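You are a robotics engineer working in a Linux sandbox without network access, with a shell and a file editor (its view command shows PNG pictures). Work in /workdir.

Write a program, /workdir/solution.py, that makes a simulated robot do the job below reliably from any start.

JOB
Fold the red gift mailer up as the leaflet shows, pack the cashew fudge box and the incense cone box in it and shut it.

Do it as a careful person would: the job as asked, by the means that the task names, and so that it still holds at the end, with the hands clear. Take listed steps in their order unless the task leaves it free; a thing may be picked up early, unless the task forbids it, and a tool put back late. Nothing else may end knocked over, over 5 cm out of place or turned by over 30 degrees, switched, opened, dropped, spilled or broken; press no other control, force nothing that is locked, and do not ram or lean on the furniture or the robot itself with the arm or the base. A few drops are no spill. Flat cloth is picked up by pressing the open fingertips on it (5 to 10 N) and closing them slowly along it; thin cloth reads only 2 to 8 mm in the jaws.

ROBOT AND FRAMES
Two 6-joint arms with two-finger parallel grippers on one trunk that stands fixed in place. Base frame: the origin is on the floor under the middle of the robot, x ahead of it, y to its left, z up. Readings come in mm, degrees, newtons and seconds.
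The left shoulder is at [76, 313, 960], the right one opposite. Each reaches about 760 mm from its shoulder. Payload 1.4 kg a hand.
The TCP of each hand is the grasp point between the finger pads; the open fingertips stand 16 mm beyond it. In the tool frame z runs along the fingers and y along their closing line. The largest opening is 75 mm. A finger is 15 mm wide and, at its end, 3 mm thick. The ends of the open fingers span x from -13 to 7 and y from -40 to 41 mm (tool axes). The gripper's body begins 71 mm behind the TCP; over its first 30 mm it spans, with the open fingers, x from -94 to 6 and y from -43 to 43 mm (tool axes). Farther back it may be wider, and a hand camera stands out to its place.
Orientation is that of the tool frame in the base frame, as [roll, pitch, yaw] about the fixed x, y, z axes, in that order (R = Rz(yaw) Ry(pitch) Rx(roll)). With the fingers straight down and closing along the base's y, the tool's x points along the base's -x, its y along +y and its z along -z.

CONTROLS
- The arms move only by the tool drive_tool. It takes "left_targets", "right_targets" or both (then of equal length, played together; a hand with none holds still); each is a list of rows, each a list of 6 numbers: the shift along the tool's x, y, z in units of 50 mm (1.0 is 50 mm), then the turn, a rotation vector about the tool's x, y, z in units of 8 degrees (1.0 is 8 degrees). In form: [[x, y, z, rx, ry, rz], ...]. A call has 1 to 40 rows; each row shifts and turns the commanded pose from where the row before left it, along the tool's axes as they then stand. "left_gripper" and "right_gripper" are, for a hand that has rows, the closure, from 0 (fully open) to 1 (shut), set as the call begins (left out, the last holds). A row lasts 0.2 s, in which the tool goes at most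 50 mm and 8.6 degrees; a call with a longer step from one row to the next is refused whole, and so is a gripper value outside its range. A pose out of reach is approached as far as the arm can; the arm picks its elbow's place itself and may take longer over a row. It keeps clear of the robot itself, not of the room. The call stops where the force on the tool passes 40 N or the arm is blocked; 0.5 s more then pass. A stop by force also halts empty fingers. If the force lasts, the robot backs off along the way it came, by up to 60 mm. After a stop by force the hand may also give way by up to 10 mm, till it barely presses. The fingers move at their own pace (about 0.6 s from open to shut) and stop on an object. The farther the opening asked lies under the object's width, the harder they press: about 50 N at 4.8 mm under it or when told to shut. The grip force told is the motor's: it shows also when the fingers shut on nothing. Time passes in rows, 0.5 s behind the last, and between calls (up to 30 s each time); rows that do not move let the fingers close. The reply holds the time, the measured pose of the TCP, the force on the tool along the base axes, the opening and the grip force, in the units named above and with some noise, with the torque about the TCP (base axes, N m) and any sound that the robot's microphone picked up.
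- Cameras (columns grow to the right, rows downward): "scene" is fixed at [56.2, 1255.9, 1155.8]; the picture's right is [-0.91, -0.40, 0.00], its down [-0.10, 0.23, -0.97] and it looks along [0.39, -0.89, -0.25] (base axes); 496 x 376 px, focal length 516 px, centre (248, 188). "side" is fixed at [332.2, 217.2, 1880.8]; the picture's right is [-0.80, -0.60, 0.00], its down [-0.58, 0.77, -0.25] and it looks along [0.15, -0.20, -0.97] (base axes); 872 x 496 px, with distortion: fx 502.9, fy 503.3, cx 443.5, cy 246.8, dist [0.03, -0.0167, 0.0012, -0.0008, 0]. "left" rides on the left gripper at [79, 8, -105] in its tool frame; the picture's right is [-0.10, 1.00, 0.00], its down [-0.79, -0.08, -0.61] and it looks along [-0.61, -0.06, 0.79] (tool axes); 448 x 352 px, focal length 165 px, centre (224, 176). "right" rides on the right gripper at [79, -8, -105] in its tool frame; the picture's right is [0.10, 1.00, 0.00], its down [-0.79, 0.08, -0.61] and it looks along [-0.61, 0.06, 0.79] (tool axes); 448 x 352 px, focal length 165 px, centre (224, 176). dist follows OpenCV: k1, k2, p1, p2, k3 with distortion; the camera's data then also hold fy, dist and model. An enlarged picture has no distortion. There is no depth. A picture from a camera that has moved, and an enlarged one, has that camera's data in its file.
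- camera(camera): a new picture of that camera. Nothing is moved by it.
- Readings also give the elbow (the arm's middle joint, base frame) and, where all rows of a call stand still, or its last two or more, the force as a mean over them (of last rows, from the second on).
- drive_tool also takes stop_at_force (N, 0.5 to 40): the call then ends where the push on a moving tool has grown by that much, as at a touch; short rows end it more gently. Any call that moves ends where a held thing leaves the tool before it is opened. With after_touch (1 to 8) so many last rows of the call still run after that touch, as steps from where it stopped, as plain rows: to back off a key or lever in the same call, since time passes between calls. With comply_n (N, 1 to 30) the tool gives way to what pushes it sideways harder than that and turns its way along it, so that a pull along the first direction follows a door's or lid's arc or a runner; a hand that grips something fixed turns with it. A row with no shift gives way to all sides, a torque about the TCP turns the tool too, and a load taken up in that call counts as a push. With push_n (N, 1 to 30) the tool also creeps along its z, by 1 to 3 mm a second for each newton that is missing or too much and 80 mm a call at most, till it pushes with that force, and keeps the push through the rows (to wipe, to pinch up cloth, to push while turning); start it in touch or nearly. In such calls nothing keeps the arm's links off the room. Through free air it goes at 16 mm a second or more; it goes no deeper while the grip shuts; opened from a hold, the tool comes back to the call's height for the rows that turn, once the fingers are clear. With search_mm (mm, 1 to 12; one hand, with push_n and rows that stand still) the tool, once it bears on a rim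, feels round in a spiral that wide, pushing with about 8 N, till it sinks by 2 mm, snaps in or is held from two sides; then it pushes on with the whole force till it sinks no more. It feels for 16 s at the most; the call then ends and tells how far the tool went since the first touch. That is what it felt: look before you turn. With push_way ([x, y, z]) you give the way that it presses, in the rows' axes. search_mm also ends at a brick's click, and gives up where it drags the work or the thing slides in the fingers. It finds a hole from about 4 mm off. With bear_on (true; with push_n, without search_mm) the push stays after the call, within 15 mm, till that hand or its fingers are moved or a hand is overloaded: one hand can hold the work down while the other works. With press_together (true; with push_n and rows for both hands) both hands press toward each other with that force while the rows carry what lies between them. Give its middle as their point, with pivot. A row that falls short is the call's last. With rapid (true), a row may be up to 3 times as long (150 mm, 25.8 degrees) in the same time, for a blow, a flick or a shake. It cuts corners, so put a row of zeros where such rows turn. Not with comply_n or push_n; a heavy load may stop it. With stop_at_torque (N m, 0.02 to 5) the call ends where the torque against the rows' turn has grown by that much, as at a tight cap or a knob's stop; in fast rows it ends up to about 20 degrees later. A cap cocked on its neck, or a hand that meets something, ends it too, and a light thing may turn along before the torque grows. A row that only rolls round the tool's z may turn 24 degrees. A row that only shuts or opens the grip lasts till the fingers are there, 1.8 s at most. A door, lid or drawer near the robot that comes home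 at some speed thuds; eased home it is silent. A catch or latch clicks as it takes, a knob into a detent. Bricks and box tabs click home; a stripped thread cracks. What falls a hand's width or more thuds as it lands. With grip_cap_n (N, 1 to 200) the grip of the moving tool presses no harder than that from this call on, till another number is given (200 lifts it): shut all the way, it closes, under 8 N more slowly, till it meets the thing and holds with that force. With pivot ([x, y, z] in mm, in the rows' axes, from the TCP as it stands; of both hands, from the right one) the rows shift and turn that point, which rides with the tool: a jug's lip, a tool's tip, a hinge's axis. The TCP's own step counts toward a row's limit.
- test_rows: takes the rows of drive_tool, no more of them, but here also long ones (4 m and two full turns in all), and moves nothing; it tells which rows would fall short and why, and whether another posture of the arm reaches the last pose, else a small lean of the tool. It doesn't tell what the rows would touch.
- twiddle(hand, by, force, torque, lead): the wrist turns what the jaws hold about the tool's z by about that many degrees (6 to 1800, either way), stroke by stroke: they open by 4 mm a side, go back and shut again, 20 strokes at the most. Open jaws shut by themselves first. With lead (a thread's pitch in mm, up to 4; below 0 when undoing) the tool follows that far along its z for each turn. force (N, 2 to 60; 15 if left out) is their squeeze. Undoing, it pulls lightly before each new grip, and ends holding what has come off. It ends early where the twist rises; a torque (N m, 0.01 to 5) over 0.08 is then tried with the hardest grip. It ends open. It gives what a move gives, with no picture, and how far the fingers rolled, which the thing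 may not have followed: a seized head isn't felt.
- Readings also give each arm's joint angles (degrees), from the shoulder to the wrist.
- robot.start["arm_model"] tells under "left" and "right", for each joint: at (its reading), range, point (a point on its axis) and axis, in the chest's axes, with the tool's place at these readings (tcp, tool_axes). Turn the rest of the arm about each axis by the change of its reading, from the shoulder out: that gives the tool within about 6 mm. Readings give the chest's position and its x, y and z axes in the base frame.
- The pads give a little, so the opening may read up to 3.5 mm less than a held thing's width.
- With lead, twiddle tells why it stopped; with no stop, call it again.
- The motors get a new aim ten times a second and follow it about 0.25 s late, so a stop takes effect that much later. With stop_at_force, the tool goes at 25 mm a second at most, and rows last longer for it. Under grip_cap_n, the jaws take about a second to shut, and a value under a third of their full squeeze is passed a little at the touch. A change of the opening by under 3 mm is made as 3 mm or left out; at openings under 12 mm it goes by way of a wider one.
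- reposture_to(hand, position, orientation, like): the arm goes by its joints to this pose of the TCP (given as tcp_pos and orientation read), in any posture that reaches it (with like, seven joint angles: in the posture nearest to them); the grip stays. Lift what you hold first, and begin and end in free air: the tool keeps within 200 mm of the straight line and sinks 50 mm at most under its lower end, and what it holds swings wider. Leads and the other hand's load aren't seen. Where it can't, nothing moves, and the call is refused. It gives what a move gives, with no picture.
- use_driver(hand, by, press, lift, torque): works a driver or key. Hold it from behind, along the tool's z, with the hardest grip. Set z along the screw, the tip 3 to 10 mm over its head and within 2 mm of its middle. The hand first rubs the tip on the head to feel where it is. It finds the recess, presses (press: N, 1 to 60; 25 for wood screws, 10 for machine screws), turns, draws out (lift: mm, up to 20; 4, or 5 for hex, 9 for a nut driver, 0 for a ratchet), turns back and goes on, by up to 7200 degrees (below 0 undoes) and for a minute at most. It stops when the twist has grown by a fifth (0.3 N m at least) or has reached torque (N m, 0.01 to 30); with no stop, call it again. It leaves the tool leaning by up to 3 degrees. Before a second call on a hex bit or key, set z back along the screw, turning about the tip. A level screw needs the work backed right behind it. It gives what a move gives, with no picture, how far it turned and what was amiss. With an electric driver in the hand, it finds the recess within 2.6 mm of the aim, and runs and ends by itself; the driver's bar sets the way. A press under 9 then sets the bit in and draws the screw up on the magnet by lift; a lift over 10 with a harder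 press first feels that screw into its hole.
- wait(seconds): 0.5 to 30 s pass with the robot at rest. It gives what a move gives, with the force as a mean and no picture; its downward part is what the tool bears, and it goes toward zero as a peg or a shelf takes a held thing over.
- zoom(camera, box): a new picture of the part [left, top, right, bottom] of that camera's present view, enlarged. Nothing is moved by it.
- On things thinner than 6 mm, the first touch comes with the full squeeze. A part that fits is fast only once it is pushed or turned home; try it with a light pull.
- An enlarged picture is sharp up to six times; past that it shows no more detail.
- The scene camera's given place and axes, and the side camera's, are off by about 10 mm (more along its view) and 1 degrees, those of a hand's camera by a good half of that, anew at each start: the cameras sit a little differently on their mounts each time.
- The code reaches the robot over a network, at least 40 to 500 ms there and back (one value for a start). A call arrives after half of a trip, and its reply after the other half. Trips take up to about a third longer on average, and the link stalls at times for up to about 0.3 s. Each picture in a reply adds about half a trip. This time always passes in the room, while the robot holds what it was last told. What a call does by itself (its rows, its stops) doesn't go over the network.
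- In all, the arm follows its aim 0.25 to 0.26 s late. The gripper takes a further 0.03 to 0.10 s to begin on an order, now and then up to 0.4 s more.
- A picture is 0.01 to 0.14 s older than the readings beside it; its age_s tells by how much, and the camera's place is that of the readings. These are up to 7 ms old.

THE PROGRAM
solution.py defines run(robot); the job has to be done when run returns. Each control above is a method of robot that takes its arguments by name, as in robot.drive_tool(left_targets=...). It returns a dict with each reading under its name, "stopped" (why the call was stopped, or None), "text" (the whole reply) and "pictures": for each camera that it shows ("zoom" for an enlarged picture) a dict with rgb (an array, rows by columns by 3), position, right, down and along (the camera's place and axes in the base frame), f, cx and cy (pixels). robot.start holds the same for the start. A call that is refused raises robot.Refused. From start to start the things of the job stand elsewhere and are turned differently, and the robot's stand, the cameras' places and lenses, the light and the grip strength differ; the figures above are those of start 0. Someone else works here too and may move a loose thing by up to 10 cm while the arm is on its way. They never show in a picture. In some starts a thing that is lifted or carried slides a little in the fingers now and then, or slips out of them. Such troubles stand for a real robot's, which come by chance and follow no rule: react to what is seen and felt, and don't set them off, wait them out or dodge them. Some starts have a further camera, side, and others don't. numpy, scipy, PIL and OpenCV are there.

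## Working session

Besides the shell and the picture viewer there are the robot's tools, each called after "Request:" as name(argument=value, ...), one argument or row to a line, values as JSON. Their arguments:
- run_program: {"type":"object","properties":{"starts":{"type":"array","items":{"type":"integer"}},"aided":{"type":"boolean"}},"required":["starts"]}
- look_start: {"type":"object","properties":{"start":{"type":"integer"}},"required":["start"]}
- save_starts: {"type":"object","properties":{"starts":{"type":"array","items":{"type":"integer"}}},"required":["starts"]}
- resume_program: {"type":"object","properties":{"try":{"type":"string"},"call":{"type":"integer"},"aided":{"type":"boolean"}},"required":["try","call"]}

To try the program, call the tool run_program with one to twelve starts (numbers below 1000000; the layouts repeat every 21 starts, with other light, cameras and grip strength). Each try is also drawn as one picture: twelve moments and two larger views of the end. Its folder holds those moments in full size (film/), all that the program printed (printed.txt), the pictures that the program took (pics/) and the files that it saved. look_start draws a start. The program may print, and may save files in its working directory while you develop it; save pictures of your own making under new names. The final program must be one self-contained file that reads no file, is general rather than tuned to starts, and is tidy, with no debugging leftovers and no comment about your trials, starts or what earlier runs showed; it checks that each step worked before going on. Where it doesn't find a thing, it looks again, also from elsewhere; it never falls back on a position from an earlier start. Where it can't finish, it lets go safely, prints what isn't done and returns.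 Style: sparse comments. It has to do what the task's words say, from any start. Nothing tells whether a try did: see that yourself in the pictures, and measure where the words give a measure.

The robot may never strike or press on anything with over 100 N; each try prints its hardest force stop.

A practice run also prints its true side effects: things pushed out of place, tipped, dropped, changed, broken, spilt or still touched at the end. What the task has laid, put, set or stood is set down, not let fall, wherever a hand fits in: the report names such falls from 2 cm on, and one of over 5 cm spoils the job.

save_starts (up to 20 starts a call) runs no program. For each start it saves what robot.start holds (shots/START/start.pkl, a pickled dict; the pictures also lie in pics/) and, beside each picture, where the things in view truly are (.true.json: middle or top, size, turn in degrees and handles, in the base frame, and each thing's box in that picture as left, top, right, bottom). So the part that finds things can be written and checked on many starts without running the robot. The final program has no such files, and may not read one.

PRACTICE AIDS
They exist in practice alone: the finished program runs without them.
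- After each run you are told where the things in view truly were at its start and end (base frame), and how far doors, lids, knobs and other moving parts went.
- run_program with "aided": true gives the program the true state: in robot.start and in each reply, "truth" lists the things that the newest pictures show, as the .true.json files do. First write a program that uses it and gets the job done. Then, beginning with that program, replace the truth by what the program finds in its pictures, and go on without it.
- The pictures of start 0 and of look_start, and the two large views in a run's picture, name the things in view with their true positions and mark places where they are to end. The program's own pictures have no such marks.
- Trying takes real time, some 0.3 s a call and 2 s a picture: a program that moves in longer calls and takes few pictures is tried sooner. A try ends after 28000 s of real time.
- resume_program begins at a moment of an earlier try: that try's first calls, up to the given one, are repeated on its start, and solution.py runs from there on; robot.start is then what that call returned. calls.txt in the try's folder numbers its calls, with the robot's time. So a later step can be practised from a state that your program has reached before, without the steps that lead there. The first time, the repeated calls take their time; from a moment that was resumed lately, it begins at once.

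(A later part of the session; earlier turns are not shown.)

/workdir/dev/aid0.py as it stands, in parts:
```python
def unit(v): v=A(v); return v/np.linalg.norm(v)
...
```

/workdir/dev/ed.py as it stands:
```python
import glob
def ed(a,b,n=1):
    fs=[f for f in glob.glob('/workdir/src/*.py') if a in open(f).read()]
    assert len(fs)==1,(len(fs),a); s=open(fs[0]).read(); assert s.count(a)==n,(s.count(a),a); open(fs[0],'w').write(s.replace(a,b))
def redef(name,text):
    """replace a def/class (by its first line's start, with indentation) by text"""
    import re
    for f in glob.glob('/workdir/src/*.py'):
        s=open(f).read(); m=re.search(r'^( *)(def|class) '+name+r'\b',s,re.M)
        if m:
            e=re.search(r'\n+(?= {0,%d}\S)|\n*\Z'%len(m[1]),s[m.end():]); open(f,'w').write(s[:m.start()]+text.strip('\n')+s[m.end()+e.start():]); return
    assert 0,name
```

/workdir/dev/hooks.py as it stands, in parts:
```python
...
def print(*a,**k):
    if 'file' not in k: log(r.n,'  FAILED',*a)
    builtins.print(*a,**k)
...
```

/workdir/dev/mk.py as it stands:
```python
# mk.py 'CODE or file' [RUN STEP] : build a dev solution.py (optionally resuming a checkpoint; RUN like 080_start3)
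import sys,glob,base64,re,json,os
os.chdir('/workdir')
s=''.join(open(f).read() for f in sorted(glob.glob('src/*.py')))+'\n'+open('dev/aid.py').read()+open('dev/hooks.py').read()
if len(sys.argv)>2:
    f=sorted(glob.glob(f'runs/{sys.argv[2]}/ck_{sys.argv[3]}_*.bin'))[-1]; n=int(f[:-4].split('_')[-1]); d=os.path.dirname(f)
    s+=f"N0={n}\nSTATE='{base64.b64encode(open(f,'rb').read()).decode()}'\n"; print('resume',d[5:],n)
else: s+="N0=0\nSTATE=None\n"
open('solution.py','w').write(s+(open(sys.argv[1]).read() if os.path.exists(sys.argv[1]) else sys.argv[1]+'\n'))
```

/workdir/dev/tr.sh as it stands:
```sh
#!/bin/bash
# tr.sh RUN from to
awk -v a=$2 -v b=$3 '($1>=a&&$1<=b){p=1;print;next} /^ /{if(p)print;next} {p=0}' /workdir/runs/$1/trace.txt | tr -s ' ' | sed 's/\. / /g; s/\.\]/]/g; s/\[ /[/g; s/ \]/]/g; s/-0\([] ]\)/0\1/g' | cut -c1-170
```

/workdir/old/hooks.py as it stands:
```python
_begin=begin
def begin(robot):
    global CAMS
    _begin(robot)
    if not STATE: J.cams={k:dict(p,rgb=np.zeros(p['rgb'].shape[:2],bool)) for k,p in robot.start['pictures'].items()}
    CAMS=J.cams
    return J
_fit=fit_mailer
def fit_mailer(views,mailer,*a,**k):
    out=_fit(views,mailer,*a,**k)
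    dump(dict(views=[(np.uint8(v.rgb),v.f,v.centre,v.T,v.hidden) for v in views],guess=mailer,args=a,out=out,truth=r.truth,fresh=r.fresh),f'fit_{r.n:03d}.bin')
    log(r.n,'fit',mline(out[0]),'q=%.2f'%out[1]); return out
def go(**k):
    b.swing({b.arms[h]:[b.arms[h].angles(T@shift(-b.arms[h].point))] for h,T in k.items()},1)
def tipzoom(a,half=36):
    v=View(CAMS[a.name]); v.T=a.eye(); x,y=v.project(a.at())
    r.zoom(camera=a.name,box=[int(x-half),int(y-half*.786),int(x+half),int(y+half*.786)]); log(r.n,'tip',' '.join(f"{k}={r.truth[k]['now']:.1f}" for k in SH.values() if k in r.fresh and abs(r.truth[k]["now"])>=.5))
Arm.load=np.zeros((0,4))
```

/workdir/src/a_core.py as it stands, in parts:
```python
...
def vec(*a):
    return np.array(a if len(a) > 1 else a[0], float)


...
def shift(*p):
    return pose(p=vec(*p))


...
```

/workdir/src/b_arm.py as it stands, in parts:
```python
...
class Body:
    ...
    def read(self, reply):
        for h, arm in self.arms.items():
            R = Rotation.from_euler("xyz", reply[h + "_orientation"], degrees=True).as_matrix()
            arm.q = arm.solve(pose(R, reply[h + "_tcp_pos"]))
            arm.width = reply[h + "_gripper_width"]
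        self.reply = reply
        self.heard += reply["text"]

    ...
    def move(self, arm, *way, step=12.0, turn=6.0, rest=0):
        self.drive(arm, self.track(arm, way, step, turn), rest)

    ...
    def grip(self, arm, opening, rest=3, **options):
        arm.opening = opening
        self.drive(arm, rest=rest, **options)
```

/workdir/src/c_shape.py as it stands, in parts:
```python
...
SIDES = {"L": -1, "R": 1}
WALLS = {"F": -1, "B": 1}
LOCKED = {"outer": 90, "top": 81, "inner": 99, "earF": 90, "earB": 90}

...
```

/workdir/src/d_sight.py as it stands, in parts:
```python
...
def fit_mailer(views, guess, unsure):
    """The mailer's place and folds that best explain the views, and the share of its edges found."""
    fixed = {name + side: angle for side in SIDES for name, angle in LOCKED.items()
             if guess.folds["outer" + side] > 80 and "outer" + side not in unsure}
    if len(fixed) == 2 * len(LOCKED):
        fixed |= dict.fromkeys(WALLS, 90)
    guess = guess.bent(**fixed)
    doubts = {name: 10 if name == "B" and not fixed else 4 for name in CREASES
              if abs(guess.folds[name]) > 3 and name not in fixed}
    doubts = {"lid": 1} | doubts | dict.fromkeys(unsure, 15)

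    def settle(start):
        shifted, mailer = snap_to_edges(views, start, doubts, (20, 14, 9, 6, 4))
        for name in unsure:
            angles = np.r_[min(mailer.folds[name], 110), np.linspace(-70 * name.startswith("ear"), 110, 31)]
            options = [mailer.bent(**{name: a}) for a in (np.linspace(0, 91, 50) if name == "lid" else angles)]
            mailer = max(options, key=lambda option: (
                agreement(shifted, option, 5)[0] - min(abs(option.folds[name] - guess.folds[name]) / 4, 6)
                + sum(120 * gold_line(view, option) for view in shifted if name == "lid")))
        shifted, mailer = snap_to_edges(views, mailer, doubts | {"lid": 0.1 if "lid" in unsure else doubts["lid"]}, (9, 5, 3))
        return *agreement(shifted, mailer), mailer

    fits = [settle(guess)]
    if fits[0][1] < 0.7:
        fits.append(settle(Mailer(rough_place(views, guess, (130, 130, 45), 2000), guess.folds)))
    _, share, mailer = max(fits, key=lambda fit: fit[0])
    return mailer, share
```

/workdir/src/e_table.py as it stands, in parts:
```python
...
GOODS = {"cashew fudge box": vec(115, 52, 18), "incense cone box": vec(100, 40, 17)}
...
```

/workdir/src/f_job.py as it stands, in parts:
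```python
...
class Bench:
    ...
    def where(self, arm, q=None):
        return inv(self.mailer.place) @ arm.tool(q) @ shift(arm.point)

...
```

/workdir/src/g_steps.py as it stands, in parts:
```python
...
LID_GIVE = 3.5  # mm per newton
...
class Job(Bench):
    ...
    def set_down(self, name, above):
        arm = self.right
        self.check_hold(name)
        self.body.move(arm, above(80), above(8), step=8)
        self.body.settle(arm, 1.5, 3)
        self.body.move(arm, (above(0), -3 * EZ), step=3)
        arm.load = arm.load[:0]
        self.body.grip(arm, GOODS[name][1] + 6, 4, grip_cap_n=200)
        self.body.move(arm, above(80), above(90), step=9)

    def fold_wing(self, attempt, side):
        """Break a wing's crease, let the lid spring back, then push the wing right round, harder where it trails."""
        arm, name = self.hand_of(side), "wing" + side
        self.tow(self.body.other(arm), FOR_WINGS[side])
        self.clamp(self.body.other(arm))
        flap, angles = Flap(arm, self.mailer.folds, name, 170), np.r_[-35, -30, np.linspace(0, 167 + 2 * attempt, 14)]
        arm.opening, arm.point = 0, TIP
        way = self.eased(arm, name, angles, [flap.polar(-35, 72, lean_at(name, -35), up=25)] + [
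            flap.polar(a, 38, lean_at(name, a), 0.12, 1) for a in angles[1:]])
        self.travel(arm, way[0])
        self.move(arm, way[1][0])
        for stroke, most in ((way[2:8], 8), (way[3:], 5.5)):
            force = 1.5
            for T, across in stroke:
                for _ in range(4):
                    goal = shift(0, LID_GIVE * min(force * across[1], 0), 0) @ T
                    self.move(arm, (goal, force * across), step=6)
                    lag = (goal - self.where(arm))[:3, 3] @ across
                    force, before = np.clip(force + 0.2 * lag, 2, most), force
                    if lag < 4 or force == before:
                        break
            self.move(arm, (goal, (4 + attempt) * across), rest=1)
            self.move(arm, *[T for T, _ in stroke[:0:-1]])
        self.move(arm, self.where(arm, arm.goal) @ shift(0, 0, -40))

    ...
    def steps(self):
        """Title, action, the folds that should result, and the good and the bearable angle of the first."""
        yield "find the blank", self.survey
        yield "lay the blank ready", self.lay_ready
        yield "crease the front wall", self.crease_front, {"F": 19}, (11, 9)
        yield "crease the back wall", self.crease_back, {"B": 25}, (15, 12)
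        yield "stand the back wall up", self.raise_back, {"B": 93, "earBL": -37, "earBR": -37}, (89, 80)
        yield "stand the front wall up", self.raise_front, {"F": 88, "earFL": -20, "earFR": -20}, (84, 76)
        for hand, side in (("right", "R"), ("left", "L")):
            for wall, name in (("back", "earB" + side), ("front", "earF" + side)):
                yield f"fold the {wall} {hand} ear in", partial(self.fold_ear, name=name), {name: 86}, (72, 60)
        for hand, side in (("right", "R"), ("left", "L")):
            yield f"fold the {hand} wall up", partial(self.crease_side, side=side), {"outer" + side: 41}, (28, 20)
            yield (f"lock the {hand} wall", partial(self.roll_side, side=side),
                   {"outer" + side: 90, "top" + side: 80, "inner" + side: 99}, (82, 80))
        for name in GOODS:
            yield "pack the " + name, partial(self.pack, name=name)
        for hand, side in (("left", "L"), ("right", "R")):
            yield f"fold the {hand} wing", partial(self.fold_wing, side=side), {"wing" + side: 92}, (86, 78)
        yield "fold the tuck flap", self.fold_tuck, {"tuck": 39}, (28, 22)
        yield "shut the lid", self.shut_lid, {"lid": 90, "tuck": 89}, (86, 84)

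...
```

```bash
cd /workdir; sh dev/tr.sh 093_start421 500 531; echo; for d in runs/093_*; do echo $d $(grep -E "look.*(wing[LR]=|top[LR]=)" $d/log.txt | grep -oE "(wing|top|inner)[LR]=[0-9]+"); done
```

```text
501 17 clamp l [-57 -64 40] [-61 -66 37] [0 0 -15] [1 0 -15] 2.5 59.5
502 17 travel r [151 105 133] [152 106 132] [0 0 0] [0 0 0] 0.0 46.5
503 17 fold_wing r [125 83 109] [125 80 106] [0 0 0] [0 0 0] 0.0 45.9
504 17 fold_wing r [130 59 110] [129 56 104] [-0.2 -1.5 0.1] [1 -2 1] 0.0 45.7
505 17 fold_wing r [129 49 110] [130 47 113] [-0.7 -1.9 0.1] [-2 -1 -1] 0.0 46.1
506 17 fold_wing r [126 41 111] [128 44 113] [-1.1 -1.7 0.1] [-2 -2 -2] 0.0 45.9
507 17 fold_wing r [122 34 111] [124 35 112] [-1.9 -1.8 0.1] [-3 -2 -1] 0.0 45.7
508 17 fold_wing r [116 28 111] [114 29 116] [-2.6 -1.6 0.1] [-3 -2 -2] 0.0 46.6
509 17 fold_wing r [109 26 112] [109 34 117] [-2.7 -0.9 0] [-4 -2 -2] 0.0 45.9
510 17 fold_wing r [109 26 112] [107 37 117] [-3.8 -1.3 0.1] [-4 -3 -1] 0.0 46.1
511 17 fold_wing r [129 55 110] [131 60 105] [0 0 0] [2 -2 2] 0.0 45.7
512 17 fold_wing r [129 50 110] [129 42 102] [-0.5 -1.4 0.1] [1 -1 1] 0.0 45.9
513 17 fold_wing r [126 41 111] [124 34 114] [-1.1 -1.7 0.1] [-1 -1 -1] 0.0 46.0
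514 17 fold_wing r [122 35 111] [121 31 114] [-1.4 -1.4 0.1] [-2 -1 -1] 0.0 45.9
515 17 fold_wing r [116 30 111] [116 31 115] [-1.7 -1.1 0.1] [-3 -1 -2] 0.0 45.5
516 17 fold_wing r [109 27 112] [111 35 115] [-1.9 -0.7 0] [-4 -1 -2] 0.0 46.2
517 17 fold_wing r [109 26 112] [109 36 114] [-2.9 -1 0] [-3 -3 -1] 0.0 46.3
518 17 fold_wing r [101 25 112] [103 42 118] [-3.8 -0.4 0] [-5 -2 -2] 0.0 45.7
519 17 fold_wing r [101 25 112] [103 42 118] [-4.6 -0.5 0] [-5 -3 -2] 0.0 45.8
520 17 fold_wing r [92 26 112] [93 50 121] [-5.4 0.6 0] [-5 -2 -1] 0.0 45.9
521 17 fold_wing r [84 27 112] [92 52 121] [-4.7 1.7 -0.1] [-9 1 -5] 0.0 45.7
522 17 fold_wing r [76 30 112] [87 57 125] [-4 2.6 -0.1] [-9 2 -5] 0.0 46.2
523 17 fold_wing r [68 34 111] [84 60 127] [-2.6 2.7 -0.1] [-10 4 -7] 0.0 46.0
524 17 fold_wing r [62 40 111] [81 64 130] [-1.3 2.1 -0.1] [-10 5 -8] 0.0 46.3
525 17 fold_wing r [58 47 111] [77 72 124] [-0.7 1.9 -0.1] [-7 3 -4] 0.0 45.9
526 17 fold_wing r [55 55 110] [77 77 117] [-0.2 2 -0.1] [-5 1 -1] 0.0 46.4
527 17 fold_wing r [55 55 110] [78 81 118] [-0.4 4 -0.2] [-4 2 -2] 0.0 46.3
528 17 fold_wing r [126 47 111] [129 53 106] [0 0 0] [1 -2 2] 0.0 46.0
529 17 fold_wing r [151 54 141] [152 53 140] [0 0 0] [1 -1 1] 0.0 46.1

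runs/093_start325 topR=90 innerR=89 topL=90 innerL=89 wingL=96 wingR=96
runs/093_start420 topR=91 innerR=88 topL=90 innerL=89 wingL=94 wingR=97
runs/093_start421 topR=91 innerR=89 topL=90 innerL=89 wingL=98 wingR=34 wingR=34 wingR=94
runs/093_start422 topR=90 innerR=90 topL=90 innerL=89 wingL=94 wingR=96
runs/093_start423 topR=90 innerR=89 topL=90 innerL=89 wingL=94 wingR=95
runs/093_start425 topR=91 innerR=89 topL=90 innerL=89 wingL=94 wingR=95
runs/093_start426 topR=90 innerR=89 topL=90 innerL=89 wingL=96 wingR=98
runs/093_start433 topR=91 innerR=88 topL=89 innerL=90 wingL=96 wingR=95
runs/093_start435 topR=91 innerR=88 topL=90 innerL=89 wingL=95 wingR=94
runs/093_start436 topR=90 innerR=89 topL=90 innerL=90 wingL=95 wingR=96
runs/093_start438 topR=90 innerR=89 topL=90 innerL=90 wingL=94 wingR=34 wingR=34 wingR=92
runs/093_start440 topR=90 innerR=90 topL=90 innerL=89 wingL=94 wingR=95
```

```bash
cd /workdir; sh dev/tr.sh 093_start421 533 575 | grep -E "fold_wing|travel r" | cut -d' ' -f1,5-16; echo; sh dev/tr.sh 093_start438 540 572 | grep -E "fold_wing|travel r"| cut -d' ' -f1,5-16; grep -E "^(49[0-9]|50[0-9]|53[0-9]|54[0-9]) " runs/093_start421/log.txt | cut -c1-100
```

```text
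552 [151 101 137] [153 101 136] [0 0 0] [0 -1 0]
553 [125 79 111] [126 76 109] [0 0 0] [-1 1 0]
554 [130 54 110] [131 46 102] [-0.2 -1.5 -0.1] [0 0 0]
555 [129 45 110] [128 34 111] [-0.7 -1.9 -0.1] [-1 0 -1]
556 [126 37 109] [125 27 109] [-1.1 -1.7 -0.1] [-1 0 -1]
557 [122 31 109] [119 23 110] [-1.4 -1.4 -0.1] [-2 0 -1]
558 [115 26 109] [114 22 108] [-1.7 -1 0] [-2 0 -1]
559 [108 23 109] [108 20 108] [-1.9 -0.6 0] [-2 0 -1]
560 [108 23 109] [99 12 108] [-4.8 -1.6 -0.1] [0 -1 3]
561 [129 51 110] [131 56 106] [0 0 0] [1 -1 1]
562 [129 46 110] [132 37 100] [-0.5 -1.4 -0.1] [0 0 0]
563 [126 37 109] [124 25 111] [-1.1 -1.7 -0.1] [-1 0 -1]
564 [122 31 109] [118 22 110] [-1.4 -1.4 -0.1] [-1 0 -1]
565 [115 26 109] [112 18 109] [-1.7 -1 0] [-1 0 -1]
566 [108 23 109] [106 17 109] [-1.9 -0.6 0] [-2 0 -1]
567 [100 22 109] [99 18 108] [-2 -0.2 0] [-2 0 -1]
568 [91 22 108] [91 19 108] [-2 0.3 0] [-3 1 -2]
569 [83 23 109] [82 22 108] [-1.9 0.7 0] [-3 1 -2]
570 [75 26 109] [74 28 109] [-1.7 1.1 0] [-2 1 -1]
571 [68 31 109] [68 33 110] [-1.4 1.5 0.1] [-2 2 -1]
572 [62 37 109] [65 38 108] [-1 1.7 0.1] [-2 2 -1]
573 [57 44 109] [66 44 101] [-0.7 2.2 0.1] [-3 4 -1]
574 [55 53 110] [64 54 101] [-0.2 2.9 0.1] [-1 3 1]
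575 [55 53 110] [62 65 117] [-0.4 5 0.2] [-5 7 -3]

541 [151 105 133] [155 107 133] [0 0 0] [0 -1 0]
542 [125 83 109] [129 80 104] [0 0 0] [0 0 1]
543 [130 59 110] [131 57 110] [-0.2 -1.5 0.1] [1 -2 1]
544 [129 49 110] [131 48 113] [-0.7 -1.9 0.1] [-3 -1 -1]
545 [126 42 111] [129 44 114] [-1.1 -1.7 0.1] [-3 -1 -2]
546 [122 34 111] [126 38 114] [-1.9 -1.8 0.1] [-4 -2 -2]
547 [122 31 111] [122 32 113] [-2.7 -2.6 0.2] [-3 -3 -1]
548 [116 27 112] [112 24 117] [-3.4 -2.1 0.1] [-4 -1 -2]
549 [109 27 112] [110 29 114] [-2.8 -0.9 0.1] [-5 -1 -3]
550 [109 27 112] [109 30 114] [-3.8 -1.3 0.1] [-4 -2 -1]
551 [129 56 110] [132 59 111] [0 0 0] [-1 -1 0]
552 [129 51 110] [130 46 105] [-0.5 -1.4 0.1] [-1 0 0]
553 [126 42 111] [126 34 116] [-1.1 -1.7 0.1] [-3 0 -2]
554 [122 35 111] [121 31 118] [-1.4 -1.4 0.1] [-3 0 -2]
555 [116 31 112] [117 29 116] [-1.7 -1.1 0.1] [-3 0 -2]
556 [109 28 112] [112 33 116] [-1.9 -0.7 0] [-4 -1 -2]
557 [109 27 112] [110 34 116] [-2.8 -1 0.1] [-4 -1 -2]
558 [109 26 112] [108 32 116] [-3.5 -1.2 0.1] [-4 -2 -1]
559 [101 26 112] [103 38 117] [-4 -0.4 0] [-6 -1 -3]
560 [101 25 112] [101 43 118] [-4.8 -0.5 0] [-6 -2 -2]
561 [92 26 112] [91 51 124] [-5.3 0.6 0] [-7 -1 -3]
562 [84 27 112] [88 54 125] [-4.3 1.5 -0.1] [-8 1 -5]
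563 [76 30 112] [88 56 126] [-3.1 2 -0.1] [-10 2 -7]
564 [68 34 112] [82 64 126] [-2.1 2.1 -0.1] [-8 2 -5]
565 [62 40 111] [80 68 122] [-1.1 1.7 -0.1] [-7 2 -5]
566 [58 48 111] [79 74 121] [-0.7 1.9 -0.1] [-6 2 -3]
567 [55 56 110] [80 79 116] [-0.2 2 -0.1] [-3 -1 0]
568 [55 56 110] [81 85 119] [-0.4 4 -0.2] [-3 0 -1]
569 [126 48 111] [130 52 109] [0 0 0] [0 -1 1]
570 [151 54 141] [153 55 139] [0 0 0] [0 0 0]
494  look 422,192,-79 d4 q83 VIS topL:81/90 innerL:99/89 topR:81/90
500  look 418,203,-91 d5 q85 VIS topL:81/90 innerL:99/89 topR:81/90 innerR:99/89
532  look 413,205,-93 d8 q68 wingR=34 VIS topL:81/90 innerL:99/89 wingR:42/34 topR:81/90
532   BACKOFF
544  look 412,204,-93 d3 q85 wingR=34 VIS topL:81/90 innerL:99/89 topR:81/90
548  look 411,205,-93 d2 q82 VIS topL:81/90 innerL:99/89 topR:81/90
```

```bash
cd /workdir; cat > dev/t_wing.py <<'E'
import sys,glob,re,numpy as np
for d in sorted(glob.glob('/workdir/runs/'+sys.argv[1]+'_*')):
    st=int(sys.argv[2]); s=1 if st==17 else -1; out=[]
    for l in open(d+'/trace.txt'):
        w=l.split()
        if len(w)>3 and w[1]==str(st) and w[2]=='fold_wing':
            g,p,f,m=[np.array(x.split(),float) for x in re.findall(r'\[([^\]]*)\]',l)]
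            out.append((g,p,np.hypot(*f[:2]),np.hypot(*m[:2])))
        elif len(w)>3 and w[1]==str(st) and w[2]=='back_off': break
    if out: print(d[-3:],' '.join('%d,%d,%d/%.0f'%(s*p[0],p[1],p[2]-100,f) for g,p,f,m in out[1:int(sys.argv[3])]))
E
python3 dev/t_wing.py 093 17 19
```

```text
325 127,81,8/0 130,58,9/2 129,46,14/2 127,43,14/2 123,41,15/2 122,40,15/3 120,35,15/4 109,21,20/5 106,20,14/3 105,20,13/4 131,61,7/0 129,41,2/1 122,30,16/2 117,27,16/2 113,25,15/2 108,24,13/2 104,24,10/2 95,25,10/3
420 125,82,7/0 130,56,5/2 129,46,13/2 126,44,13/2 123,43,15/2 122,41,15/4 121,37,15/5 117,29,14/6 99,-3,17/6 103,18,12/2 103,20,13/4 132,57,8/0 129,43,2/1 121,30,13/2 117,27,13/2 112,23,13/2 106,22,11/2 101,22,9/2
421 125,80,6/0 129,56,4/2 130,47,13/2 128,44,13/2 124,35,12/3 114,29,16/3 109,34,17/3 107,37,17/4 131,60,5/0 129,42,2/1 124,34,14/2 121,31,14/2 116,31,15/2 111,35,15/2 109,36,14/3 103,42,18/4 103,42,18/5 93,50,21/5
422 124,78,6/0 130,56,8/2 130,45,11/2 128,43,12/2 124,38,12/3 122,32,12/4 110,17,16/4 108,19,10/2 103,17,10/4 132,58,5/0 129,39,3/1 122,29,14/2 118,24,13/2 112,22,14/2 107,21,11/2 101,22,8/2 94,23,9/2 84,27,10/2
423 125,80,8/0 128,56,8/2 127,45,15/2 126,43,15/2 123,43,16/2 122,39,15/3 120,35,15/4 106,10,16/5 106,20,11/2 101,16,11/4 132,58,4/0 129,40,0/1 121,27,14/2 117,23,14/2 112,20,13/2 104,18,12/2 100,20,9/2 93,21,9/2
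425 127,77,5/0 130,55,9/2 130,45,13/2 128,42,13/2 125,40,13/2 122,35,13/4 112,21,16/4 109,24,13/3 108,24,12/4 134,59,8/0 129,41,6/1 124,31,13/2 120,27,14/2 114,25,13/2 110,26,11/2 105,27,9/2 103,26,9/3 92,25,10/4
426 123,85,8/0 127,60,6/2 126,48,13/2 125,46,13/2 121,43,14/3 120,41,14/4 119,38,14/5 116,30,13/6 103,10,14/6 103,24,12/2 103,25,11/4 130,64,3/0 127,46,0/1 118,33,14/2 115,31,14/2 111,28,11/2 106,29,10/2 103,30,6/2
433 124,81,10/0 130,60,6/2 129,47,10/2 127,44,11/2 124,39,12/2 122,36,11/4 110,21,15/4 106,20,8/3 104,20,8/4 133,60,3/0 125,41,3/1 120,32,14/2 116,27,13/2 112,24,11/2 107,23,8/2 101,23,7/2 94,24,7/2 85,28,8/2
435 127,83,8/0 131,61,8/2 131,48,14/2 129,45,14/2 124,39,15/3 121,35,14/4 111,22,17/4 109,27,13/3 108,27,13/4 134,63,5/0 128,44,4/1 124,33,15/2 120,30,13/2 115,29,14/2 111,30,12/2 106,33,12/3 104,32,12/4 99,28,12/5
436 128,79,0/0 130,55,7/2 131,46,11/2 130,43,11/2 125,35,11/3 114,27,15/3 110,31,15/3 109,31,15/4 132,59,5/0 129,41,8/1 125,33,15/2 121,29,13/2 117,27,12/2 112,28,13/2 106,32,13/3 105,33,12/4 101,29,11/5 81,24,18/5
438 129,80,4/0 131,57,10/2 131,48,13/2 129,44,14/2 126,38,14/3 122,32,13/4 112,24,17/4 110,29,14/3 109,30,14/4 132,59,11/0 130,46,5/1 126,34,16/2 121,31,18/2 117,29,16/2 112,33,16/2 110,34,16/3 108,32,16/4 103,38,17/4
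440 125,81,8/0 128,57,7/2 128,46,12/2 126,43,13/2 123,41,14/2 121,39,14/3 119,34,13/4 108,20,16/5 105,20,11/3 103,19,11/4 131,60,5/0 127,42,3/1 121,29,13/2 116,26,12/2 112,24,12/2 107,24,12/2 102,24,9/2 94,24,9/2
```

```bash
cd /workdir; python3 dev/mk.py 'TRIES=1;STOP=18;SNAP=(17,)' 093_start421 17; cat dev/snap.sh
```

```text
resume 093_start421 486
#!/bin/bash
# snap.sh RUN a b KEYS(regex) : trace with true angles
/workdir/dev/tr.sh $1 $2 $3 >/dev/null; python3 - "$@" <<'P'
import sys,re
run,a,b,keys=sys.argv[1:5]; p=0
for l in open(f'/workdir/runs/{run}/trace.txt'):
    if l[0]!=' ':
        p=int(a)<=int(l.split()[0])<=int(b)
        if p: g=[' '.join('%g'%(float(x)+0) for x in s.split()) for s in re.findall(r'\[(.*?)\]',l)]; print('\n'+l.split()[0],l.split()[3],'|'.join(g),end=' ')
    elif p: print(*re.findall(r' (t[\d.]+|(?:%s)=\S+)'%keys,l),end='')
P
```

Request:
resume_program(
  try="093_start421",
  call=486,
  aided=true,
)

```text
start 421: the program ran to its end; ended at 1180 s after 81 calls; force stops 0; side effects: gift box front is still touched; picture: runs/094_start421/film.png
truly, at the start (base frame, mm): red gift mailer middle [571.0, 233.0, 741.0], turned 50.0 degrees; cashew fudge box middle [582.0, -180.0, 753.0], turned -15.0 degrees; red gift mailer inside top [568.0, 235.0, 743.0], turned 50.0 degrees; incense cone box middle [602.0, -89.0, 752.0], turned -10.0 degrees; red gift mailer tuck flap middle [361.0, 406.0, 741.0], turned to -0.0 degrees (shut 90.0, open 0.0); red gift mailer lid middle [429.0, 350.0, 741.0], turned to 0.0 degrees (shut 90.0, open 0.0); red gift mailer left lid wing middle [355.0, 262.0, 741.0], turned to 0.0 degrees (shut 90.0, open 0.0); red gift mailer right lid wing middle [502.0, 440.0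, 741.0], turned to 0.0 degrees (shut 90.0, open 0.0); red gift mailer back wall middle [499.0, 292.0, 741.0], turned to -0.0 degrees (shut 90.0, open 0.0); red gift mailer left back ear middle [419.0, 193.0, 741.0], turned to 0.0 degrees (shut 90.0, open 0.0); red gift mailer right back ear middle [582.0, 390.0, 741.0], turned to 0.0 degrees (shut 90.0, open 0.0)
truly, at the end (base frame, mm): red gift mailer middle [427.0, 199.0, 742.0], turned -93.0 degrees; cashew fudge box middle [458.0, 193.0, 752.0], turned 90.0 degrees; red gift mailer inside top [431.0, 199.0, 743.0], turned -93.0 degrees; incense cone box middle [400.0, 189.0, 751.0], turned 88.0 degrees; red gift mailer left front ear middle [398.0, 301.0, 772.0], turned to 89.5 degrees (shut 90.0, open 0.0); red gift mailer front wall middle [365.0, 202.0, 773.0], turned to 90.1 degrees (shut 90.0, open 0.0); red gift mailer left inner wall middle [431.0, 295.0, 774.0], turned to 89.4 degrees (shut 90.0, open 0.0); red gift mailer left wall top middle [432.0, 299.0, 805.0], turned to 90.0 degrees (shut 90.0, open 0.0); red gift mailer left outer wall middle [432.0, 302.0, 773.0], turned to 89.6 degrees (shut 90.0, open 0.0); red gift mailer right lid wing middle [464.0, 109.0, 866.0], turned to 100.2 degrees (shut 90.0, open 0.0); red gift mailer left back ear middle [466.0, 297.0, 772.0], turned to 89.5 degrees (shut 90.0, open 0.0); red gift mailer right wall top middle [422.0, 99.0, 804.0], turned to 90.5 degrees (shut 90.0, open 0.0); red gift mailer left lid wing middle [473.0, 286.0, 866.0], turned to 97.4 degrees (shut 90.0, open 0.0); red gift mailer right back ear middle [456.0, 97.0, 772.0], turned to 89.5 degrees (shut 90.0, open 0.0); red gift mailer back wall middle [489.0, 196.0, 773.0], turned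 to 89.2 degrees (shut 90.0, open 0.0); red gift mailer right outer wall middle [422.0, 96.0, 773.0], turned to 89.6 degrees (shut 90.0, open 0.0)
truly, parts that move: red gift mailer tuck flap turns from 90 (shut) to 0 (open) degrees: -0 at the start, -0.5 to 3.7 on the way, -0.4 at the end; red gift mailer lid turns from 90 (shut) to 0 (open) degrees: 0 at the start, -7.4 to 12 on the way, -7.4 at the end; red gift mailer left lid wing turns from 90 (shut) to 0 (open) degrees: 0 at the start, -0.4 to 172 on the way, 97.4 at the end; red gift mailer right lid wing turns from 90 (shut) to 0 (open) degrees: 0 at the start, 0 to 172 on the way, 100.2 at the end; red gift mailer back wall turns from 90 (shut) to 0 (open) degrees: -0 at the start, -0 to 160.5 on the way, 89.2 at the end; red gift mailer left back ear turns from 90 (shut) to 0 (open) degrees: 0 at the start, -66.2 to 159.2 on the way, 89.5 at the end; red gift mailer right back ear turns from 90 (shut) to 0 (open) degrees: 0 at the start, -66.2 to 155.8 on the way, 89.5 at the end; red gift mailer left outer wall turns from 90 (shut) to 0 (open) degrees: 0 at the start, -0.4 to 90.4 on the way, 89.6 at the end
```

```bash
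cd /workdir; bash dev/snap.sh 094_start421 505 545 'wingR|lid|B|F'
```

```text
509 l -57 -63 40|-60 -65 37|0 0 -15|0 0 -15 t0 F=90 B=89 lid=-1
511 r 151 105 133|152 106 132|0 0 0|0 0 1 t0 F=90 B=89 lid=-1
513 r 125 83 109|126 79 103|0 0 0|1 0 1 t0 F=90 B=89? lid=-1?
515 r 130 59 110|129 56 106|-0.2 -1.5 0.1|2 -2 1 t0 F=90 B=89? lid=-1? wingR=8
517 r 129 49 110|130 47 111|-0.7 -1.9 0.1|-2 -1 -1 t1 F=91 B=89? lid=-1? wingR=9
519 r 126 41 111|129 43 111|-1.1 -1.7 0.1|-2 -2 -1 t1 F=91 B=89? lid=-1? wingR=12
521 r 122 34 111|125 39 112|-1.8 -1.8 0.1|-3 -2 -2 t1 F=91 B=89? lid=-1? wingR=21
523 r 122 31 111|122 33 111|-2.6 -2.6 0.1|-3 -3 0 t1 F=91 B=89? lid=-1? wingR=37
525 r 116 27 111|110 21 117|-3.4 -2.1 0.1|-3 -1 -1 t1 F=91 B=89? lid=-1? wingR=65
527 r 109 27 112|109 26 112|-2.3 -0.8 0|-3 0 -2 t0 F=90 B=89? lid=-1? wingR=65
529 r 109 27 112|105 25 112|-3.8 -1.3 0.1|-2 -1 1 t0 F=90 B=89? lid=-1? wingR=74
531 r 129 55 110|132 61 104|0 0 0|1 -2 1 t0 F=90 B=89? lid=-1? wingR=38
533 r 129 50 110|130 42 99|-0.5 -1.4 0.1|0 0 1 t0 F=90 B=89? lid=-1? wingR=38
535 r 126 41 111|123 31 113|-1.1 -1.7 0.1|-1 0 -1 t0 F=90 B=89? lid=-1? wingR=44
537 r 122 35 111|119 28 114|-1.4 -1.4 0.1|-2 0 -2 t0 F=90 B=89? lid=-1? wingR=53
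539 r 116 31 111|115 24 111|-1.7 -1.1 0.1|-2 0 -2 t0 F=90 B=89? lid=-1? wingR=61
541 r 109 27 112|109 26 111|-1.9 -0.7 0|-3 0 -2 t0 F=90 B=89? lid=-1? wingR=69
543 r 101 26 112|104 27 108|-2.1 -0.2 0|-3 0 -1 t0 F=90 B=89? lid=-1? wingR=79
545 r 92 26 112|96 29 107|-2.9 0.3 0|-3 0 0 t0 F=90 B=89? lid=2 wingR=96
```

```bash
cd /workdir; python3 - <<'E'
exec(open('/workdir/dev/ed.py').read())
ed('''        self.body.grip(arm, GOODS[name][1] + 6, 4, grip_cap_n=200)
''','''        self.body.grip(arm, GOODS[name][1] + 6, 6)
''')
ed('''            force = 1.5
            for T, across in stroke:
                for _ in range(4):
                    goal = shift(0, LID_GIVE * min(force * across[1], 0), 0) @ T
                    self.move(arm, (goal, force * across), step=6)
                    lag = (goal - self.where(arm))[:3, 3] @ across
                    force, before = np.clip(force + 0.2 * lag, 2, most), force
                    if lag < 4 or force == before:
                        break
            self.move(arm, (goal, (4 + attempt) * across), rest=1)
''','''            force = vec(1.5, 0)
            for T, across in stroke:
                axes = vec(across, unit((T - flap.frame)[:3, 3]))
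                for _ in range(4):
                    goal = shift(0, LID_GIVE * min(force[0] * across[1], 0), 0) @ T
                    self.move(arm, (goal, force @ axes), step=6)
                    lag = axes @ (goal - self.where(arm))[:3, 3] - (0, 2)
                    force, before = np.clip(force + (0.2, 0.12) * lag, (2, 0), (most, 2)), force
                    if ((lag < 4) | (force == before)).all():
                        break
            self.move(arm, (goal, (4 + attempt, force[1]) @ axes), rest=1)
''')
ed('''LOCKED = {"outer": 90, "top": 81, "inner": 99, "earF": 90, "earB": 90}''','''LOCKED = ("outer", "top", "inner", "earF", "earB")''')
ed('''    fixed = {name + side: angle for side in SIDES for name, angle in LOCKED.items()
''','''    fixed = {name + side: 90 for side in SIDES for name in LOCKED
''')
ed('''                   {"outer" + side: 90, "top" + side: 80, "inner" + side: 99}, (82, 80))''','''                   {name + side: 90 for name in LOCKED[:3]}, (82, 80))''')
E
cat src/c_space.py src/e_gauge.py
```

```text
# -------------------------------------------------------------- free space

def panel_dots(outline, cell=5):
    (x0, y0, _), (x1, y1, _) = outline.min(0), outline.max(0)
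    inside = [(x, y, 0) for x in np.arange(x0, x1, cell) for y in np.arange(y0, y1, cell)
              if cv2.pointPolygonTest(np.float32(outline[:, :2]), (x, y), False) > 0]
    rim = [np.linspace(a, b, int(norm(b - a) / cell) + 2)[1:] for a, b in zip(outline, np.roll(outline, -1, 0))]
    return np.concatenate([inside] + rim)


PANEL_DOTS = {name: panel_dots(panel[3]) for name, panel in PANELS.items()}
BEAM = vec([(-80, -405, 700), (157, 405, 895)])


def hand_balls(opening):
    """Balls (x, y, z, radius) that cover a hand, in the tool's frame."""
    fingers = [(13, -8, 3, 3.5), (4, -17, 4.5, 5), (-7, -26, 6, 6), (-19, -41, 10, 7.5), (-33, -64, 16, 10),
               (-51, -96, 22, 13)]
    balls = [(x, s * (opening + thick) / 2, z, r) for z, back, thick, r in fingers for s in (-1, 1)
             for x in np.linspace(back + r, 8 - r, int((7 - back) / r / 1.5) + 1)]
    balls += [(x, y, -71, 14) for x in np.linspace(-83, -5, 5) for y in (-31, 0, 31)]
    balls += [(x, 0, -117, 13) for x in (0, 18, 36, 54)] + [(-44, 0, z, 33) for z in (-110, -140, -170)]
    return vec(balls + [(85, 0, -115, 27), (-80, 0, -93, 17)])


def arm_balls(arm, q):
    """Centres and radii of balls that cover an arm, for one posture or many."""
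    T, P, X = arm.chain(q + arm.slack(q, 0, arm.error))
    P, X = np.moveaxis(P, -2, 0), np.moveaxis(X, -2, 0)
    hand = np.r_[hand_balls(arm.width if len(arm.load) else arm.opening), arm.load]
    swivel = arm.side * X[4]
    rods = [(P[4] + 45 * swivel, P[4] + 72 * swivel, 38, 2), (P[4] + 45 * swivel, P[3], 28, 3),
            (P[3] - 14 * X[3], P[3] + 14 * X[3], 39, 2), (P[2], (P[1] + P[2]) / 2, 45, 4),
            (P[3], P[2] + 60 * np.cross(unit(P[3] - P[2]), X[2]), 34, 8)]
    links = np.concatenate([np.linspace(a, b, n, axis=-2) for a, b, _, n in rods], -2)
    centres = np.concatenate([hand[:, :3] @ np.swapaxes(T[..., :3, :3], -1, -2) + T[..., None, :3, 3], links], -2)
    return carry(arm.footing(arm.error), centres), np.r_[hand[:, 3], [r for _, _, r, n in rods for _ in range(n)]]


class Space:
    """How far an arm stays from the trunk, the table, given dots and the other arm in given postures."""

    CELL = 8
    FAR = 675
    RNG = np.random.default_rng(0)

    def __init__(self, arm, table, dots, other=None, postures=()):
        self.arm, self.table = arm, table
        self.corner = vec(-40, -640, table - 16)
        cells = np.float32(self.corner) + self.CELL * np.moveaxis(np.indices((100, 180, 70), np.float32), 0, -1)
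        free = np.ones(cells.shape[:3], bool)
        free[self.index(np.r_[dots, [self.corner]], free)] = False
        for q in postures:
            for centre, radius in zip(*arm_balls(other, q)):
                near = tuple(slice(max(i - 7, 0), i + 8) for i in self.index(centre, free))
                free[near] &= norm(cells[near] - centre) > radius + 14
        self.field = distance_transform_edt(free, self.CELL)

    def index(self, P, grid):
        cell = np.clip(np.rint((P - self.corner) / self.CELL), 0, vec(grid.shape) - 1)
        return tuple(np.moveaxis(cell.astype(int), -1, 0))

    def distance(self, P):
        trunk = norm(P - np.clip(P, *BEAM)) - 8
        return np.minimum(self.field[self.index(P, self.field)], np.minimum(trunk, self.FAR - P[..., 0]))

    def clearance(self, q):
        P, radius = arm_balls(self.arm, q)
        return (np.minimum(self.distance(P), P[..., 2] - self.table - 22) - radius).min(-1)

    def route(self, start, end, margin=24):
        """A short way through the joints' space, low where the hand is laden, as a list of stops."""
        size, parts = vec(8, 7, 6, 4, 3, 1.5), sind(np.linspace(4, 86, 19)[:, None]) ** 2
        ends = self.clearance(vec(start, end)) - 4
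        best, via = np.inf, np.linspace(start, end, 4)[1:3]
        for spread in (0, 50, 120, 200, 120, 60, 200, 100, 40, 25):
            jump = self.RNG.normal(size=(80, 1, 6)) + 0.6 * self.RNG.normal(size=(80, 2, 6))
            vias = np.clip(via + spread * jump[:80 if spread else 1] / size, LOWEST + 2, HIGHEST - 2)
            stops = np.concatenate([0 * vias[:, :1] + start, vias, 0 * vias[:, :1] + end], 1)
            q = (stops[:, :-1, None] + parts * np.diff(stops, axis=1)[:, :, None]).reshape(len(stops), -1, 6)
            need = np.minimum(ends[0] + 0.1 * norm((q - start) * size), ends[1] + 0.1 * norm((q - end) * size))
            lack = np.maximum(np.minimum(need, margin) - self.clearance(q), 0)
            cost = norm(np.diff(stops, axis=1) * size).sum(1) + 60 * lack.max(1) + 10 * lack.sum(1)
            if len(self.arm.load):
                cost += 4 * self.arm.chain(q)[0][..., 2, 3].max(1)
            k = cost.argmin()
            if cost[k] < best:
                best, via, worst = cost[k], vias[k], lack[k].max()
            if worst == 0 and spread < 100:
                break
        if worst > 0.7 * margin:
            raise Failed(f"no free way for the {self.arm.name} arm")
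        return [*via, end]


def crowding(arm, T, card, table, others):
    """How much room the arm lacks with its working point at the poses T; only the fingertips may touch."""
    q = arm.angles(T @ shift(-arm.point))
    P, radius = arm_balls(arm, q)
    wish = radius + np.interp(radius, (3.5, 5, 6, 10, 14), (-9, -1, 2.5, 8, 13))
    lacks = [wish + CARD / 2 - card.query(P, distance_upper_bound=62)[0], 1.3 * (wish + table - P[..., 2] + 4 * (radius > 7)),
             0.7 * (radius + 24 - norm(P - np.clip(P, *BEAM))),
             1.3 * (vec(10, 10, 20, 12, 10, 10) - room_in_joints(q))]
    lacks += [0.6 * (radius + size + 30 - tree.query(P, distance_upper_bound=125)[0]) for size, tree in others]
    return sum(np.maximum(lack.max(-1), 0) ** 2 for lack in lacks)


def ease(arm, poses, mailers, other, postures):
    """Turn the hand away from the wished poses, smoothly and as little as gives it room."""
    rng = np.random.default_rng(0)
    cards = [cKDTree(mailer.dots()) for mailer in mailers]
    P, radius = arm_balls(other, vec(postures))
    others = [(size, cKDTree(P[:, (radius > low) & (radius <= high)].reshape(-1, 3)))
              for low, size, high in ((0, 7, 10), (10, 14, 20), (20, 31, 33), (33, 38, 99))]
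    wished = vec(poses)[:, None]
    turns = np.zeros((len(poses), 3))
    for spread in (9, 4, 2):
        tries = turns[:, None] + unit(rng.normal(size=(160, 3))) * np.linspace(0, 1, 160)[:, None] ** 0.45 * spread
        choices = wished @ pose(rot(tries.reshape(-1, 3)).reshape(len(poses), -1, 3, 3))
        total, before = np.zeros(1), []
        for i, card in enumerate(cards):
            steps = total + (norm(tries[i, :, None] - tries[i - 1]) / 6) ** 2 * (i > 0)
            before.append(steps.argmin(1))
            total = (steps.min(1) + (norm(tries[i]) / 10) ** 2
                     + crowding(arm, choices[i], card, mailers[i].place[2, 3], others))
        picks = [total.argmin()]
        for links in before[:0:-1]:
            picks.insert(0, links[picks[0]])
        turns = tries[range(len(picks)), picks]
    return choices[range(len(picks)), picks]


# ------------------------------------------------------------- calibration

PARK = vec(0, -25, 110, 72, 90, 0)
USUAL_TABLE = vec(480, 0, 740)  # where the search begins; the height is measured too


def take_view(body, arm, margin=4):
    view = View(body.robot.camera(camera=arm.name)["pictures"][arm.name])
    view.T, view.doubt = arm.eye(), 1.2 + norm(arm.force) / 5
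    other = body.other(arm)
    view.hide([carry(arm.tool(), part) for part in hand_parts(arm.width)[:-2]]
              + arm_parts(arm, arm.q, arm.width)[-6:] + arm_parts(other, other.q, other.width), margin)
    return view


class FixedCamera:
    def __init__(self, body, name):
        self.body, self.name = body, name
        self.lens = View(body.robot.start["pictures"][name])
        self.error = np.eye(4)

    def view(self, points):
        """An enlarged view that holds the points."""
        size = vec(self.lens.hidden.shape[::-1])
        xy = np.clip(self.lens.project(points, self.error @ self.lens.T), 0, size)
        half = size / 2 * np.clip(((np.ptp(xy, axis=0) + 40) / size).max(), 0.2, 1)
        middle = np.clip((xy.min(0) + xy.max(0)) / 2, half, size - half)
        box = np.r_[middle - half, middle + half].astype(int).tolist()
        view = View(self.body.robot.zoom(camera=self.name, box=box)["pictures"]["zoom"])
        view.T = self.error @ view.T
        view.hide([part for arm in self.body.arms.values() for part in arm_parts(arm, arm.q, arm.width)]
                  + [block(*BEAM.T[:2], (830, 895))], 5)
        return view

    def align(self, blank):
        view = self.view(blank.dots())
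        given = view.T
        if locate_camera(view, blank, (60, 45, 32, 22, 14, 8, 5, 4)) is None:
            return False
        self.error = view.T @ inv(given) @ self.error
        return True


def viewpoints(arm, mailer, lens, count):
    """Postures, as unlike as may be, from which the hand's camera sees the blank."""
    table = mailer.place[2, 3]
    hull = np.r_[block((-96, 7), (-60, 60), (-82, 16)), block([102], (-20, 20), (-133, -96))]

    def safe(q):
        T = arm.chain(q)[0]
        P = hull @ np.swapaxes(T[..., :3, :3], -1, -2) + T[..., None, :3, 3]
        x, y, z = np.moveaxis(P, -1, 0)
        return ((z > table + 70) & (x < 590) & (arm.side * y > -120) & ((x > 190) | (z > arm.root[2] + 40))).all(-1)

    q = np.random.default_rng(1).uniform((-45, 0, 32, 0, 40, -105), (70, 85, 140, 80, 140, 105), (20000, 6))
    q = q[safe(q) & (arm.chain(q)[0][:, 2, 3] < table + 190)]
    rim = carry(mailer.place, RIM[::12])
    eyes = arm.chain(q)[0] @ arm.mount
    seen = vec([lens.sees(lens.project(rim, T)).mean() for T in eyes])
    worth = seen * np.minimum((eyes[:, 2, 3] - table) / norm(eyes[:, :3, 3] - rim.mean(0)), 0.7)
    q = q[worth > np.clip(0.3, *np.quantile(worth, (0.65, 0.93)))]
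    tour = [arm.goal]
    for _ in range(count):
        novelty = norm((q[:, None] - tour) / (30, 30, 40, 25, 25, 70)).min(1)
        tour += [next((stop for stop in q[np.argsort(-novelty)] if safe(np.linspace(tour[-1], stop, 12)[1:]).all()),
                      tour[-1])]
    return tour[1:]


class Gauge:
    """Learns the true geometry of the arms from what their cameras see of the blank."""

    def __init__(self, body):
        self.body = body
        self.places = []
        self.sights = {arm: [] for arm in body.arms.values()}
        self.tips = {}
        self.views = []

    def note(self, arm, view, mailer):
        H = locate_camera(view, mailer)
        if H is not None:
            doubt = 6 * np.linalg.inv(H) + np.diag(vec(.5, .5, .5, .15, .15, .15) ** 2)
            self.sights[arm].append((arm.q, arm.way[0], len(self.places) - 1, inv(mailer.place) @ view.T,
                                     np.linalg.cholesky(np.linalg.inv(doubt)).T))
        self.views.append((arm, arm.q, view))
        return H is not None

    def misfit(self, arm, error, places):
        out = [(error - ERROR_MEAN) / ERROR_SPREAD]
        if self.sights[arm]:
            q, way, which, seen, weight = (np.array(column) for column in zip(*self.sights[arm]))
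            D = inv(places[which] @ seen) @ arm.model(q, way, error) @ arm.mount @ nudge(error[24:])
            out.append((weight @ np.c_[D[:, :3, 3], rotvec(D[:, :3, :3])][..., None]).ravel())
        if arm in self.tips:
            lens, pixels = self.tips[arm]
            out.append((lens.project(APEX, arm.mount @ nudge(error[24:])) - pixels).ravel() / 0.25)
        return np.concatenate(out)

    def solve(self):
        """Fit both arms and the places where the blank has lain; gives its present place."""
        arms, n = list(self.sights), len(ERROR_MEAN)

        def places(x):
            return np.array([flat_pose(*p) for p in x[2 * n:].reshape(-1, 4)])

        def misfit(x):
            return np.concatenate([self.misfit(arm, x[i * n:i * n + n], places(x)) for i, arm in enumerate(arms)])

        x = np.concatenate([arm.error for arm in arms] + [(*T[:2, 3], yaw_of(T), T[2, 3]) for T in self.places])
        x = least_squares(misfit, x, loss="soft_l1", f_scale=3, x_scale="jac", max_nfev=10, ftol=1e-3).x
        for i, arm in enumerate(arms):
            arm.error = x[i * n:i * n + n]
        self.places = list(places(x))
        return self.places[-1]

    def tour(self, arm, mailer, lens, count):
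        for q in viewpoints(arm, mailer, lens, count):
            self.body.swing(arm, q)
            if self.note(arm, take_view(self.body, arm, 12), mailer) and len(self.sights[arm]) in (2, 4):
                mailer.place = self.solve()
        self.body.swing(arm, np.r_[arm.goal[0], PARK[1:]], PARK)
        if len(self.sights[arm]) < 7:
            raise Failed(f"the {arm.name} camera hardly sees the blank")
        self.solve()
        tips = find_fingertips([view for owner, _, view in self.views if owner is arm], arm.mount @ nudge(arm.error[24:]))
        if tips is not None:
            self.tips[arm] = lens, tips
        mailer.place = self.solve()

    def calibrate(self, count):
        """Find the flat blank and measure both arms on it; gives the blank and all views taken."""
        body = self.body
        for arm in sorted(self.sights, key=lambda arm: arm.side * arm.at()[1]):
            arm.error = ERROR_MEAN.copy()
            body.reposture(arm, PARK)
            arm.goal, arm.way = arm.q, np.clip((PARK - arm.q) / arm.friction(PARK), -1, 1)
        lenses = {arm: take_view(body, arm, 12) for arm in self.sights}
        fixed = [View(picture) for name, picture in body.robot.start["pictures"].items() if name not in HANDS]
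        guesses = [Mailer(rough_place([view], Mailer(shift(USUAL_TABLE)), (220, 450, 180), 30000))
                   for view in (*fixed[::-1], *lenses.values())]
        mailer = max(guesses, key=lambda guess: sum(
            locate_camera(copy.copy(view), guess) is not None for view in lenses.values()))
        self.places.append(mailer.place)
        for arm in self.sights:
            self.note(arm, lenses[arm], mailer)
        mailer.place = self.solve()
        for arm in self.sights:
            self.tour(arm, mailer, lenses[arm], count)
        for arm, q, view in self.views:
            view.T = arm.eye(q)
        return mailer, [view for _, _, view in self.views]
```

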